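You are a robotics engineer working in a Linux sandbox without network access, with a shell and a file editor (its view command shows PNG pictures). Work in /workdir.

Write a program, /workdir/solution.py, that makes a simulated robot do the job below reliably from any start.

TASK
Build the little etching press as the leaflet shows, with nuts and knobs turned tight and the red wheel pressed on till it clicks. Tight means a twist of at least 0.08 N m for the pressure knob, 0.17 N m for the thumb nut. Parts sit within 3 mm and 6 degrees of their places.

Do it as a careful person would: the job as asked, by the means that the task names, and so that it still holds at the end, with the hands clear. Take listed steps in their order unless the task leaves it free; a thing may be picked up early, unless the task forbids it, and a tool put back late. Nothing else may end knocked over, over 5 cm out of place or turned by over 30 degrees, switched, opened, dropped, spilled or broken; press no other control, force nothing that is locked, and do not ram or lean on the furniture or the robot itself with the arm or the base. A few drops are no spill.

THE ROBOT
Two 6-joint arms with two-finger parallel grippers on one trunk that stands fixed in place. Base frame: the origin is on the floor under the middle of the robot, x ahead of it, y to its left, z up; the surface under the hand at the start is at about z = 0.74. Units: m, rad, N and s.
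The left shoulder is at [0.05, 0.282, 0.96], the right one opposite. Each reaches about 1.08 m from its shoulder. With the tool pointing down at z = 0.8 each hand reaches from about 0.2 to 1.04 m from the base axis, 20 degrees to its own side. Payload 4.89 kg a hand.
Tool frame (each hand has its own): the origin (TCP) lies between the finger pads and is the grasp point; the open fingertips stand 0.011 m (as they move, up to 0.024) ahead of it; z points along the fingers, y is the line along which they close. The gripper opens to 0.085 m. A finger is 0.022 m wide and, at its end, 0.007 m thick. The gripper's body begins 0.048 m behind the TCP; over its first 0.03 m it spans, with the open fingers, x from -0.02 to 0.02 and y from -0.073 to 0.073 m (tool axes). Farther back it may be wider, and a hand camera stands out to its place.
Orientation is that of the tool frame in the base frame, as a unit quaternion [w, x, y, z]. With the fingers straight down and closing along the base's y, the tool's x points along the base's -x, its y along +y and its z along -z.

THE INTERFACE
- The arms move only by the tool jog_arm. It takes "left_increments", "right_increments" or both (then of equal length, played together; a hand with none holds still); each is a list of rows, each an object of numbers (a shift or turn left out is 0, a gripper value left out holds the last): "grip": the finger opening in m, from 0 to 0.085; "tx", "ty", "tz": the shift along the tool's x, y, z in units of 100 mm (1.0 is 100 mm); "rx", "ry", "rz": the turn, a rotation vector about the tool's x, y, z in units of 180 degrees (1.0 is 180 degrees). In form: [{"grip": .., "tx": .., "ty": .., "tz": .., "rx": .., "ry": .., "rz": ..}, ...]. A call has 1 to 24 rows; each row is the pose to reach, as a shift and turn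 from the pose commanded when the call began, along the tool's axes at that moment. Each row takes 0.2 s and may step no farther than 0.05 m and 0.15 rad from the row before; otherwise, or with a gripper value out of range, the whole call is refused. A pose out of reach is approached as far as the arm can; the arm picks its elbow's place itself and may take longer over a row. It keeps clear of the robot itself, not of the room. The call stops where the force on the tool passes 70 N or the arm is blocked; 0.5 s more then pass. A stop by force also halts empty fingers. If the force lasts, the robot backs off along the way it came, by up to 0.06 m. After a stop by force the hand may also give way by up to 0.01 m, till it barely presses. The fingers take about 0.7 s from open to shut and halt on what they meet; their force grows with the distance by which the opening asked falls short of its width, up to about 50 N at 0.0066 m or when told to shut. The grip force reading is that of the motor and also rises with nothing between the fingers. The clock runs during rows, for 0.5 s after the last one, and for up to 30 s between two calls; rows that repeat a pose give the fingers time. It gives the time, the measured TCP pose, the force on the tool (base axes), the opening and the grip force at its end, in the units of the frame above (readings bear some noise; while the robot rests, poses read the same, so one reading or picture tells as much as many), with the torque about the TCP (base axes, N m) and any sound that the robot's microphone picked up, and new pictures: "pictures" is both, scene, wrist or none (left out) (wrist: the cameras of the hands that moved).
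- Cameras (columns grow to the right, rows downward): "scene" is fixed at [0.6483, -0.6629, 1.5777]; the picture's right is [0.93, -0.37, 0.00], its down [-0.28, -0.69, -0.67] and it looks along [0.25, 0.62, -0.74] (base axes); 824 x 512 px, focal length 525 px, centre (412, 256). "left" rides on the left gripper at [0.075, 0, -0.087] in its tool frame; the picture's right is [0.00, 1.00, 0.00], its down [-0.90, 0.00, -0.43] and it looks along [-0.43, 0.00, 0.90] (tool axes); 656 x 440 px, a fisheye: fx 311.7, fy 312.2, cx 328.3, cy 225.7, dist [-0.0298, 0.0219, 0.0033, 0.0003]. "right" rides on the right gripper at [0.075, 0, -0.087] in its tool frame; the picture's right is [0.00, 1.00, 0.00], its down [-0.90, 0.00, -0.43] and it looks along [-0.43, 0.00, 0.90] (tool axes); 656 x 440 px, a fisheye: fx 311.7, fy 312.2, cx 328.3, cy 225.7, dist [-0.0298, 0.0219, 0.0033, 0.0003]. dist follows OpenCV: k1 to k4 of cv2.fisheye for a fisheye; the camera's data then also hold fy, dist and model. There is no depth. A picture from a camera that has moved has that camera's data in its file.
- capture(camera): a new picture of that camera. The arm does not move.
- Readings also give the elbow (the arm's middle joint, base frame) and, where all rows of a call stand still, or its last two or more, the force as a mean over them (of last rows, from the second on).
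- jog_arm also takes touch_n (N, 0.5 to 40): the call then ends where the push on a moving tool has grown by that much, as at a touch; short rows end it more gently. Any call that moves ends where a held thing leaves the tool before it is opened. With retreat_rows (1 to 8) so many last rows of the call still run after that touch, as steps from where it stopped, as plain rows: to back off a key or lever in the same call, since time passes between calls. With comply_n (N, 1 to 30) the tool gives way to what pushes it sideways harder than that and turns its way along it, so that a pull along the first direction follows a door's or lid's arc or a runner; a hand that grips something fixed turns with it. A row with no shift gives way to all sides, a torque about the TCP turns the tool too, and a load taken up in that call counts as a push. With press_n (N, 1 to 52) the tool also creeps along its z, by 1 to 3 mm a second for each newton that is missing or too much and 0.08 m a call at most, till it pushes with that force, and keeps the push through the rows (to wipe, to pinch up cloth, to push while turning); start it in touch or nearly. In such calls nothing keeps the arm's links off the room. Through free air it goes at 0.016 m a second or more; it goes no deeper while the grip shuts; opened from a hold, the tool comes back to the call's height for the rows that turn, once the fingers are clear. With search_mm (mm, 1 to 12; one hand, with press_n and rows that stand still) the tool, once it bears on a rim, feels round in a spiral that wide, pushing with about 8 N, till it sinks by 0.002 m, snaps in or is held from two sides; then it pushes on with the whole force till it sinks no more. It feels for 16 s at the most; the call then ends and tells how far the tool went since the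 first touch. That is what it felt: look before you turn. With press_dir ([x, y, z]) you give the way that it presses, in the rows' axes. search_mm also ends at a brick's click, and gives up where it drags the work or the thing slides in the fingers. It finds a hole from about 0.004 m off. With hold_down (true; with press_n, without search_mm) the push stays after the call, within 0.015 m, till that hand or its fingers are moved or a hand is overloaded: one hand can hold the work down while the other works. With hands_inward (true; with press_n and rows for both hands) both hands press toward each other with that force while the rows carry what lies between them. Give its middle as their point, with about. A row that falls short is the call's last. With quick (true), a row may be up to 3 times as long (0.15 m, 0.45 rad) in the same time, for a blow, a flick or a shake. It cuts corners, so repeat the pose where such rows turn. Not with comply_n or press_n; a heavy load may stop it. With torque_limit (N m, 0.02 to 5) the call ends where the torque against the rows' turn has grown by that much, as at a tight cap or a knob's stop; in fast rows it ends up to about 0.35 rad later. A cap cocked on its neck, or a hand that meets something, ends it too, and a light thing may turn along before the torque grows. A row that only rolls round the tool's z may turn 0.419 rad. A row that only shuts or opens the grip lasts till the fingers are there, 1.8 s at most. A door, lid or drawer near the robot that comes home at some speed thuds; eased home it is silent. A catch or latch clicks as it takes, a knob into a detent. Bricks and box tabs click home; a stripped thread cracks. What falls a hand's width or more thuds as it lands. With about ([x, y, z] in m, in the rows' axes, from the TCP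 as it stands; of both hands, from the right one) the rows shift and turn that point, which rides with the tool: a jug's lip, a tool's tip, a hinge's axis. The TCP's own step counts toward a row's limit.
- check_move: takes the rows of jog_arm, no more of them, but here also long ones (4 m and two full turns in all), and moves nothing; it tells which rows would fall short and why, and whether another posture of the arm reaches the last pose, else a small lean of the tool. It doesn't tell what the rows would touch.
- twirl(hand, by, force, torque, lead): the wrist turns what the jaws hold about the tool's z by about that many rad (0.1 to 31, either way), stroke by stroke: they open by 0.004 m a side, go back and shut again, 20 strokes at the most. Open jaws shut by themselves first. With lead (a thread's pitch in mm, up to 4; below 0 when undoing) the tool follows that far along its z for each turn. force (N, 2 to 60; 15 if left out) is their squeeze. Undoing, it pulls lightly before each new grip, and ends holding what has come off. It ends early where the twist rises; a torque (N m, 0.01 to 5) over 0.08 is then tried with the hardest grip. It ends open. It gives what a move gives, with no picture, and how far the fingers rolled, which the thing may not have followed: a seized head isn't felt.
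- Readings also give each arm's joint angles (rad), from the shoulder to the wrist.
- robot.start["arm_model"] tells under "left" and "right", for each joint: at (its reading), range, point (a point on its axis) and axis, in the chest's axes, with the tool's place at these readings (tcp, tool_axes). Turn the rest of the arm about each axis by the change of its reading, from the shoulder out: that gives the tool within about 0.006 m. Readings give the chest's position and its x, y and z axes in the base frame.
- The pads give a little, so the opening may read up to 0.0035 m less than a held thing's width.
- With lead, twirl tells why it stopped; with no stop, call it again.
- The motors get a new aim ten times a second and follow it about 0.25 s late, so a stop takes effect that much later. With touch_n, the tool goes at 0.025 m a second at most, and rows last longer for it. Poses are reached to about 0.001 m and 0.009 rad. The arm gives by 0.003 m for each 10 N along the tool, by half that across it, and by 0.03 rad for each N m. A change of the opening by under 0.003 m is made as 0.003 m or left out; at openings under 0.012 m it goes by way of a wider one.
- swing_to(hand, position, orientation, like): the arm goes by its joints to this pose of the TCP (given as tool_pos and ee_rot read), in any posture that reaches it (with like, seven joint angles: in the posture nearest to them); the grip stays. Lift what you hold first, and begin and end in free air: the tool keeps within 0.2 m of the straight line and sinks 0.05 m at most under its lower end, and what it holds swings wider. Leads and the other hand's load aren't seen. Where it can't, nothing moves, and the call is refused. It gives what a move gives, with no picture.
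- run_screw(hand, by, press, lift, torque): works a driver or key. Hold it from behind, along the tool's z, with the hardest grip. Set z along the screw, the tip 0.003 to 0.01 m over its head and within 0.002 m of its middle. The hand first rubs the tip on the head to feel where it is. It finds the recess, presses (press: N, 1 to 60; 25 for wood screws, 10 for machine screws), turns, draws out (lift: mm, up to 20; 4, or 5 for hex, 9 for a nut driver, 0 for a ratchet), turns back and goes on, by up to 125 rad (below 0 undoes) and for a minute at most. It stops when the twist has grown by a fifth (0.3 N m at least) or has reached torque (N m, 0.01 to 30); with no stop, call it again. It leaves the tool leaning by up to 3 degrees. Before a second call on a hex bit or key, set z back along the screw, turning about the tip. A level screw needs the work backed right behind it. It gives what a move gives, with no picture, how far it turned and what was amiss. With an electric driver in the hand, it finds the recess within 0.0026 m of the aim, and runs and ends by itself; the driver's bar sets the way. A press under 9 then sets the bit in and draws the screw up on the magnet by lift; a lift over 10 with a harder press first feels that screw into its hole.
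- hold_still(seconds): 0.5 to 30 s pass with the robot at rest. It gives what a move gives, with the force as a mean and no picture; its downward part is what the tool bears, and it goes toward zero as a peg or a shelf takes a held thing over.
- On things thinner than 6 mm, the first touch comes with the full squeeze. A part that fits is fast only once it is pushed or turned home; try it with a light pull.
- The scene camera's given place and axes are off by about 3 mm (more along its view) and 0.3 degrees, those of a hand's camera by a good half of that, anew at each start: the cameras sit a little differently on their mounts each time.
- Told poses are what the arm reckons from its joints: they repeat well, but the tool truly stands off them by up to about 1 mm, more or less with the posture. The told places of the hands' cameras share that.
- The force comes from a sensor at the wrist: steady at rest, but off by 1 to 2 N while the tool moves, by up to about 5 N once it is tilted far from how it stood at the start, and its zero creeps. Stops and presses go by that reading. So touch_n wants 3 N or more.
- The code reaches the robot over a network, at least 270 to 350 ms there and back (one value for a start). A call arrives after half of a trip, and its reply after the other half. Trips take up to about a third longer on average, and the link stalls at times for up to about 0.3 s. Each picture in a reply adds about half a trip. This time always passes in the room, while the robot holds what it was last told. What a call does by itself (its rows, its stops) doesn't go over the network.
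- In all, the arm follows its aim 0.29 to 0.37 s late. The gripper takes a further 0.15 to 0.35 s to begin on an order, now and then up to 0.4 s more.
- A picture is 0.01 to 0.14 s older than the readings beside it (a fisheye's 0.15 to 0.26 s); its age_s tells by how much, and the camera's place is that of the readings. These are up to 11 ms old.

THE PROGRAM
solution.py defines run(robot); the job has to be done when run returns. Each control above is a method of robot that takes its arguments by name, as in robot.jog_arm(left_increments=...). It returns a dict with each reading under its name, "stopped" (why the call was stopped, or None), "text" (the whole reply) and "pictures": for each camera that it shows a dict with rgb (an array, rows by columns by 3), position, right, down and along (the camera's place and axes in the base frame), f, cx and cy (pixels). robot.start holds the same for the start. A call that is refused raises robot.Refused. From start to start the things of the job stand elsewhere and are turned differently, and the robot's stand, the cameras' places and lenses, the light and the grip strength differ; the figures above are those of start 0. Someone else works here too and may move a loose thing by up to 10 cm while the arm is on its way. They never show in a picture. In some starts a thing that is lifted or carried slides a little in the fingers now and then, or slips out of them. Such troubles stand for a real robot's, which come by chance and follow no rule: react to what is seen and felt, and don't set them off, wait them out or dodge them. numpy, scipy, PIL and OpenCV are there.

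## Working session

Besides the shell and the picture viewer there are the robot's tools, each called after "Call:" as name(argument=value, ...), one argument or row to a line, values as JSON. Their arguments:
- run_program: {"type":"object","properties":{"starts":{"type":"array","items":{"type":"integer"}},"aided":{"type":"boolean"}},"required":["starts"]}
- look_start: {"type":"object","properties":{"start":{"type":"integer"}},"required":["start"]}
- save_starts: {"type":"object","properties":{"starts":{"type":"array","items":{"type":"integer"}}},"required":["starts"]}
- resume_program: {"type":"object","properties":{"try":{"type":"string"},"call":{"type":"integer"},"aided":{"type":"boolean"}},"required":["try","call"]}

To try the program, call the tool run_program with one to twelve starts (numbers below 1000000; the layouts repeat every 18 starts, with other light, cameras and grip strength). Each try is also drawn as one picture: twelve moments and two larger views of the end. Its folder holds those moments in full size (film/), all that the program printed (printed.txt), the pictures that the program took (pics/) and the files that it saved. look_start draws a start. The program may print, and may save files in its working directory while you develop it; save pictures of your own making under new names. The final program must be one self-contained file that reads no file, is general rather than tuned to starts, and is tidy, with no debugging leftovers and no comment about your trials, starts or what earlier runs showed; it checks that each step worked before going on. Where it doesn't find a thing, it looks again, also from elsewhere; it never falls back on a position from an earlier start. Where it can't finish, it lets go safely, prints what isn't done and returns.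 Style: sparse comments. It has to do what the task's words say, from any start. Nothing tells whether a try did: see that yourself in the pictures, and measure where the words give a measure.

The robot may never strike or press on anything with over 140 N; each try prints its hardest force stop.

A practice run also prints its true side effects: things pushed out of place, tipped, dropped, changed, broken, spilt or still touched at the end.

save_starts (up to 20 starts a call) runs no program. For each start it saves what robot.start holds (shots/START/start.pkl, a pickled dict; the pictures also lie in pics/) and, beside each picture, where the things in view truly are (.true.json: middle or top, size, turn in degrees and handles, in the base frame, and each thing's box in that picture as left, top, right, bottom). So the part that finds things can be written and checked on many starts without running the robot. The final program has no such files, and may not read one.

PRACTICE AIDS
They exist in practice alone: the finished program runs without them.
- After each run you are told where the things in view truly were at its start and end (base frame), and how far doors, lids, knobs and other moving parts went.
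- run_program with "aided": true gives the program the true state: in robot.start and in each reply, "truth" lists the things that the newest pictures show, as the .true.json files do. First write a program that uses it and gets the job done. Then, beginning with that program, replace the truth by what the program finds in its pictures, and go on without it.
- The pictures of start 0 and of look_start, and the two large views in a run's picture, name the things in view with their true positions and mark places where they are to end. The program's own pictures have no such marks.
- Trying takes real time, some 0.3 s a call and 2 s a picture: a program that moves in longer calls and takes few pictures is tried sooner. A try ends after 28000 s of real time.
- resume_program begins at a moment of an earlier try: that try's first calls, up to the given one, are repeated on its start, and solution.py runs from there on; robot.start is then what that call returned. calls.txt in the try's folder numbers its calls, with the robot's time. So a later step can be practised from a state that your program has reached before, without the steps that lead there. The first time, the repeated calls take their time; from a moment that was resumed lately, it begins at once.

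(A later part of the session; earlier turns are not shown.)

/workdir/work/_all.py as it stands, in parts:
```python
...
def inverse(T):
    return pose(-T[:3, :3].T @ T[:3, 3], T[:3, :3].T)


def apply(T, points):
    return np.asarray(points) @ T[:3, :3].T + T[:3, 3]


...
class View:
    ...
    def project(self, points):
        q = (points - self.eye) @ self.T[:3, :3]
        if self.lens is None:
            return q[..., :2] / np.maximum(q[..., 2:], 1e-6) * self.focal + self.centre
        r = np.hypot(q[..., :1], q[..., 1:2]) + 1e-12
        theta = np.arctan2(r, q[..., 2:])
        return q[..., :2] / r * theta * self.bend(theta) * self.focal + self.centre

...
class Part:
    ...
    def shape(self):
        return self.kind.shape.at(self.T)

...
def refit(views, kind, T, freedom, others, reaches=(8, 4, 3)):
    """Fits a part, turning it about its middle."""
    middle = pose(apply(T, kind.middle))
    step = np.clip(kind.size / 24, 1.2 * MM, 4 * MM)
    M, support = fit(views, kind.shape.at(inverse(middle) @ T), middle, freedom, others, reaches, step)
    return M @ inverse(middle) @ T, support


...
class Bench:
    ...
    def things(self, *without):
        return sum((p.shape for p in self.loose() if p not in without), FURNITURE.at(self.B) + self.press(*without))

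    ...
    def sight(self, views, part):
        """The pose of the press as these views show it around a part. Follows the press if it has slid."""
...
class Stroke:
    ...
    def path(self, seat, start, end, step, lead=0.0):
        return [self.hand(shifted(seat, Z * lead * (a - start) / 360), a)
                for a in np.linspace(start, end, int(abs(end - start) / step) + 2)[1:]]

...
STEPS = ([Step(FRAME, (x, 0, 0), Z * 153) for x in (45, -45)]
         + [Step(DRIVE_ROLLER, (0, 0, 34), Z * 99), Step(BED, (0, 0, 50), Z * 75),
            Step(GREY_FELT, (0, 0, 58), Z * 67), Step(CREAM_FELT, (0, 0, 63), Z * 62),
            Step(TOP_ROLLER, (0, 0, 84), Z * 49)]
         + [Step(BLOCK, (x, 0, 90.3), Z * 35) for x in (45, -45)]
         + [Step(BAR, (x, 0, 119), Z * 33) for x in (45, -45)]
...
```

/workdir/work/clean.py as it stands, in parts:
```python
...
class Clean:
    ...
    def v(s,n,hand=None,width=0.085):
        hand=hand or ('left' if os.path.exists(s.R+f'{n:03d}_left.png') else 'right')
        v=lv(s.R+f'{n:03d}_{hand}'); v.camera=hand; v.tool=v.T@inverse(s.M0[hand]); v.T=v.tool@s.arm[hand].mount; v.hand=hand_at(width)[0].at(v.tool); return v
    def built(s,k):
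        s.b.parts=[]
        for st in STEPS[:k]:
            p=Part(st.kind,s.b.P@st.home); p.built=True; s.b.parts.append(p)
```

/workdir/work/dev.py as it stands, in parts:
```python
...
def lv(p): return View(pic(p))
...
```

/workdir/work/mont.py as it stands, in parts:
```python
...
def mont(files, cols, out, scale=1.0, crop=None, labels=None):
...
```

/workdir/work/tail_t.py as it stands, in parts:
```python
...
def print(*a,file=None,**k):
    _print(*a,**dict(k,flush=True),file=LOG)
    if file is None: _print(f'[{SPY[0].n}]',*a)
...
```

```bash
cd /workdir; md5sum solution.py work/clean_v2.py runs/043_start140/solution.py; cd work; export OMP_NUM_THREADS=1 OPENBLAS_NUM_THREADS=1; cat > t_end.py <<'E'
from clean import *
import _all
_all.note=lambda *a,**k:None
ims=[];labels=[]
for n in range(140,150):
    c=Clean(f'043_start{n}'); b=c.b; c.built(18)
    files=sorted(glob.glob(c.R+'*_left.png')+glob.glob(c.R+'*_right.png'))
    k,hand=os.path.basename(files[-1])[:-4].split('_'); v=c.v(int(k),hand,0.061)
    out=[]
    for j in (15,16,17):
        part=b.parts[j]; seat=b.sight([v],part)@STEPS[j].home
        T,s=refit([v],part.kind,seat,STEPS[j].play,b.things(part),(6,4,3))
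        out.append(f'{part.kind.name[-5:]} s{s:.2f} {np.round((inverse(seat)@T)[:3,3]*1e3,1)}')
    print(n,k,hand,*out,sep=' | ',flush=True)
    last=sorted(glob.glob(f'/workdir/runs/043_start{n}/film/*.png'))[-1]
    s=lv(c.R+'000_scene'); im=Image.open(last).convert('RGB'); sc=im.width/s.rgb.shape[1]
    u=s.project(apply(b.P,[[0,0,0.07]]))[0]*sc; r=62*sc
    ims.append(np.array(im.crop((int(u[0]-r),int(u[1]-r),int(u[0]+r),int(u[1]+r))).resize((320,320),Image.LANCZOS))); labels.append(n)
mont(ims,5,'/tmp/m.png',labels=labels)
E
timeout 560 python3 t_end.py
```

```text
a988a99d0de063a6d59f3b40727e110f  solution.py
a988a99d0de063a6d59f3b40727e110f  work/clean_v2.py
a988a99d0de063a6d59f3b40727e110f  runs/043_start140/solution.py
140 | 577 | right |  knob s0.00 [0. 0. 0.] |  knob s0.00 [0. 0. 0.] | wheel s0.53 [-0.4 -0.   0. ]
141 | 599 | right |  knob s0.00 [0. 0. 0.] |  knob s0.00 [0. 0. 0.] | wheel s0.57 [ 0. -0. -0.]
142 | 666 | right |  knob s0.00 [0. 0. 0.] |  knob s0.00 [0. 0. 0.] | wheel s0.44 [ 0.6 -0.  -0. ]
143 | 620 | right |  knob s0.00 [0. 0. 0.] |  knob s0.00 [0. 0. 0.] | wheel s0.50 [1.5 0.  0. ]
144 | 533 | right |  knob s0.00 [0. 0. 0.] |  knob s0.00 [0. 0. 0.] | wheel s0.57 [1.6 0.  0. ]
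145 | 608 | right |  knob s0.00 [0. 0. 0.] |  knob s0.00 [0. 0. 0.] | wheel s0.53 [ 0.4 -0.  -0. ]
146 | 732 | right |  knob s0.00 [0. 0. 0.] |  knob s0.00 [0. 0. 0.] | wheel s0.60 [-0.6  0.   0. ]
147 | 671 | right |  knob s0.00 [0. 0. 0.] |  knob s0.00 [0. 0. 0.] | wheel s0.58 [ 0.7  0.  -0. ]
148 | 561 | right |  knob s0.00 [0. 0. 0.] |  knob s0.00 [0. 0. 0.] | wheel s0.42 [ 0.2 -0.  -0. ]
149 | 549 | right |  knob s0.00 [0. 0. 0.] |  knob s0.00 [0. 0. 0.] | wheel s0.55 [0.9 0.  0. ]
```

View /tmp/m.png

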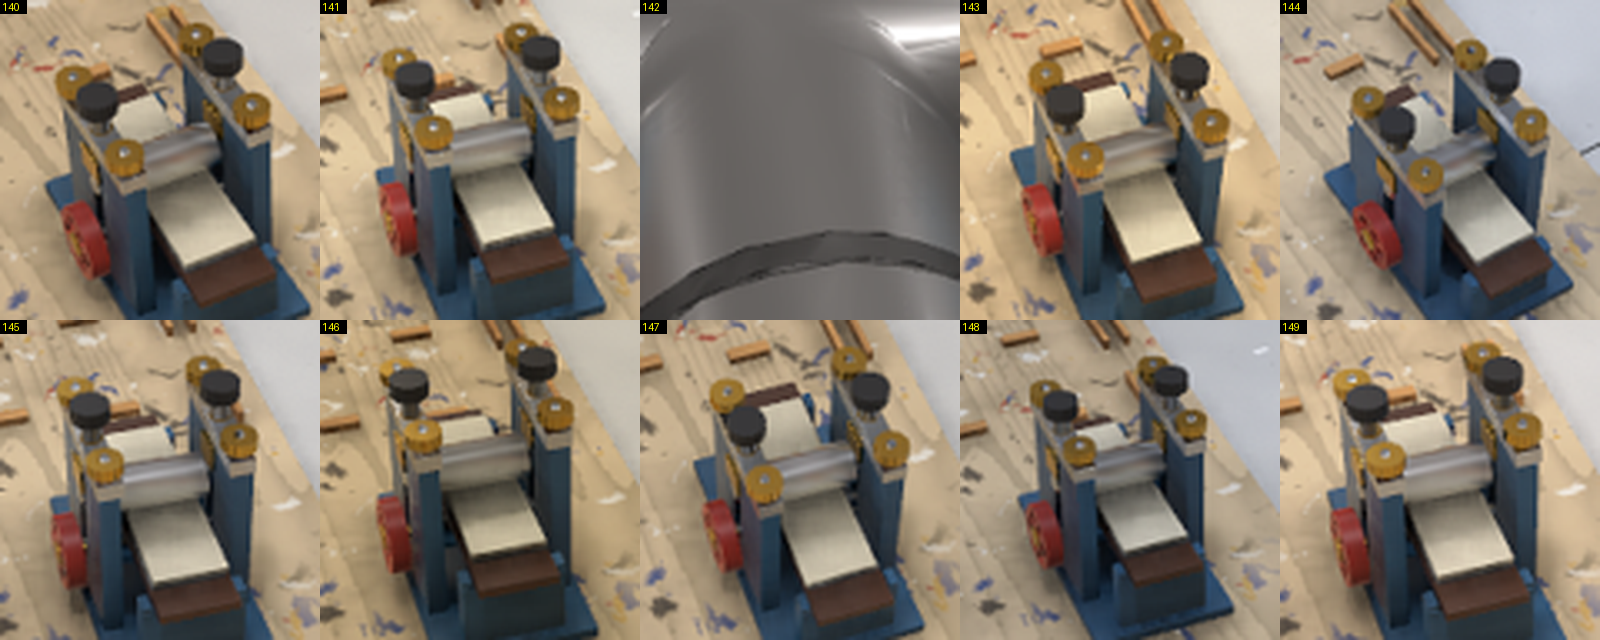

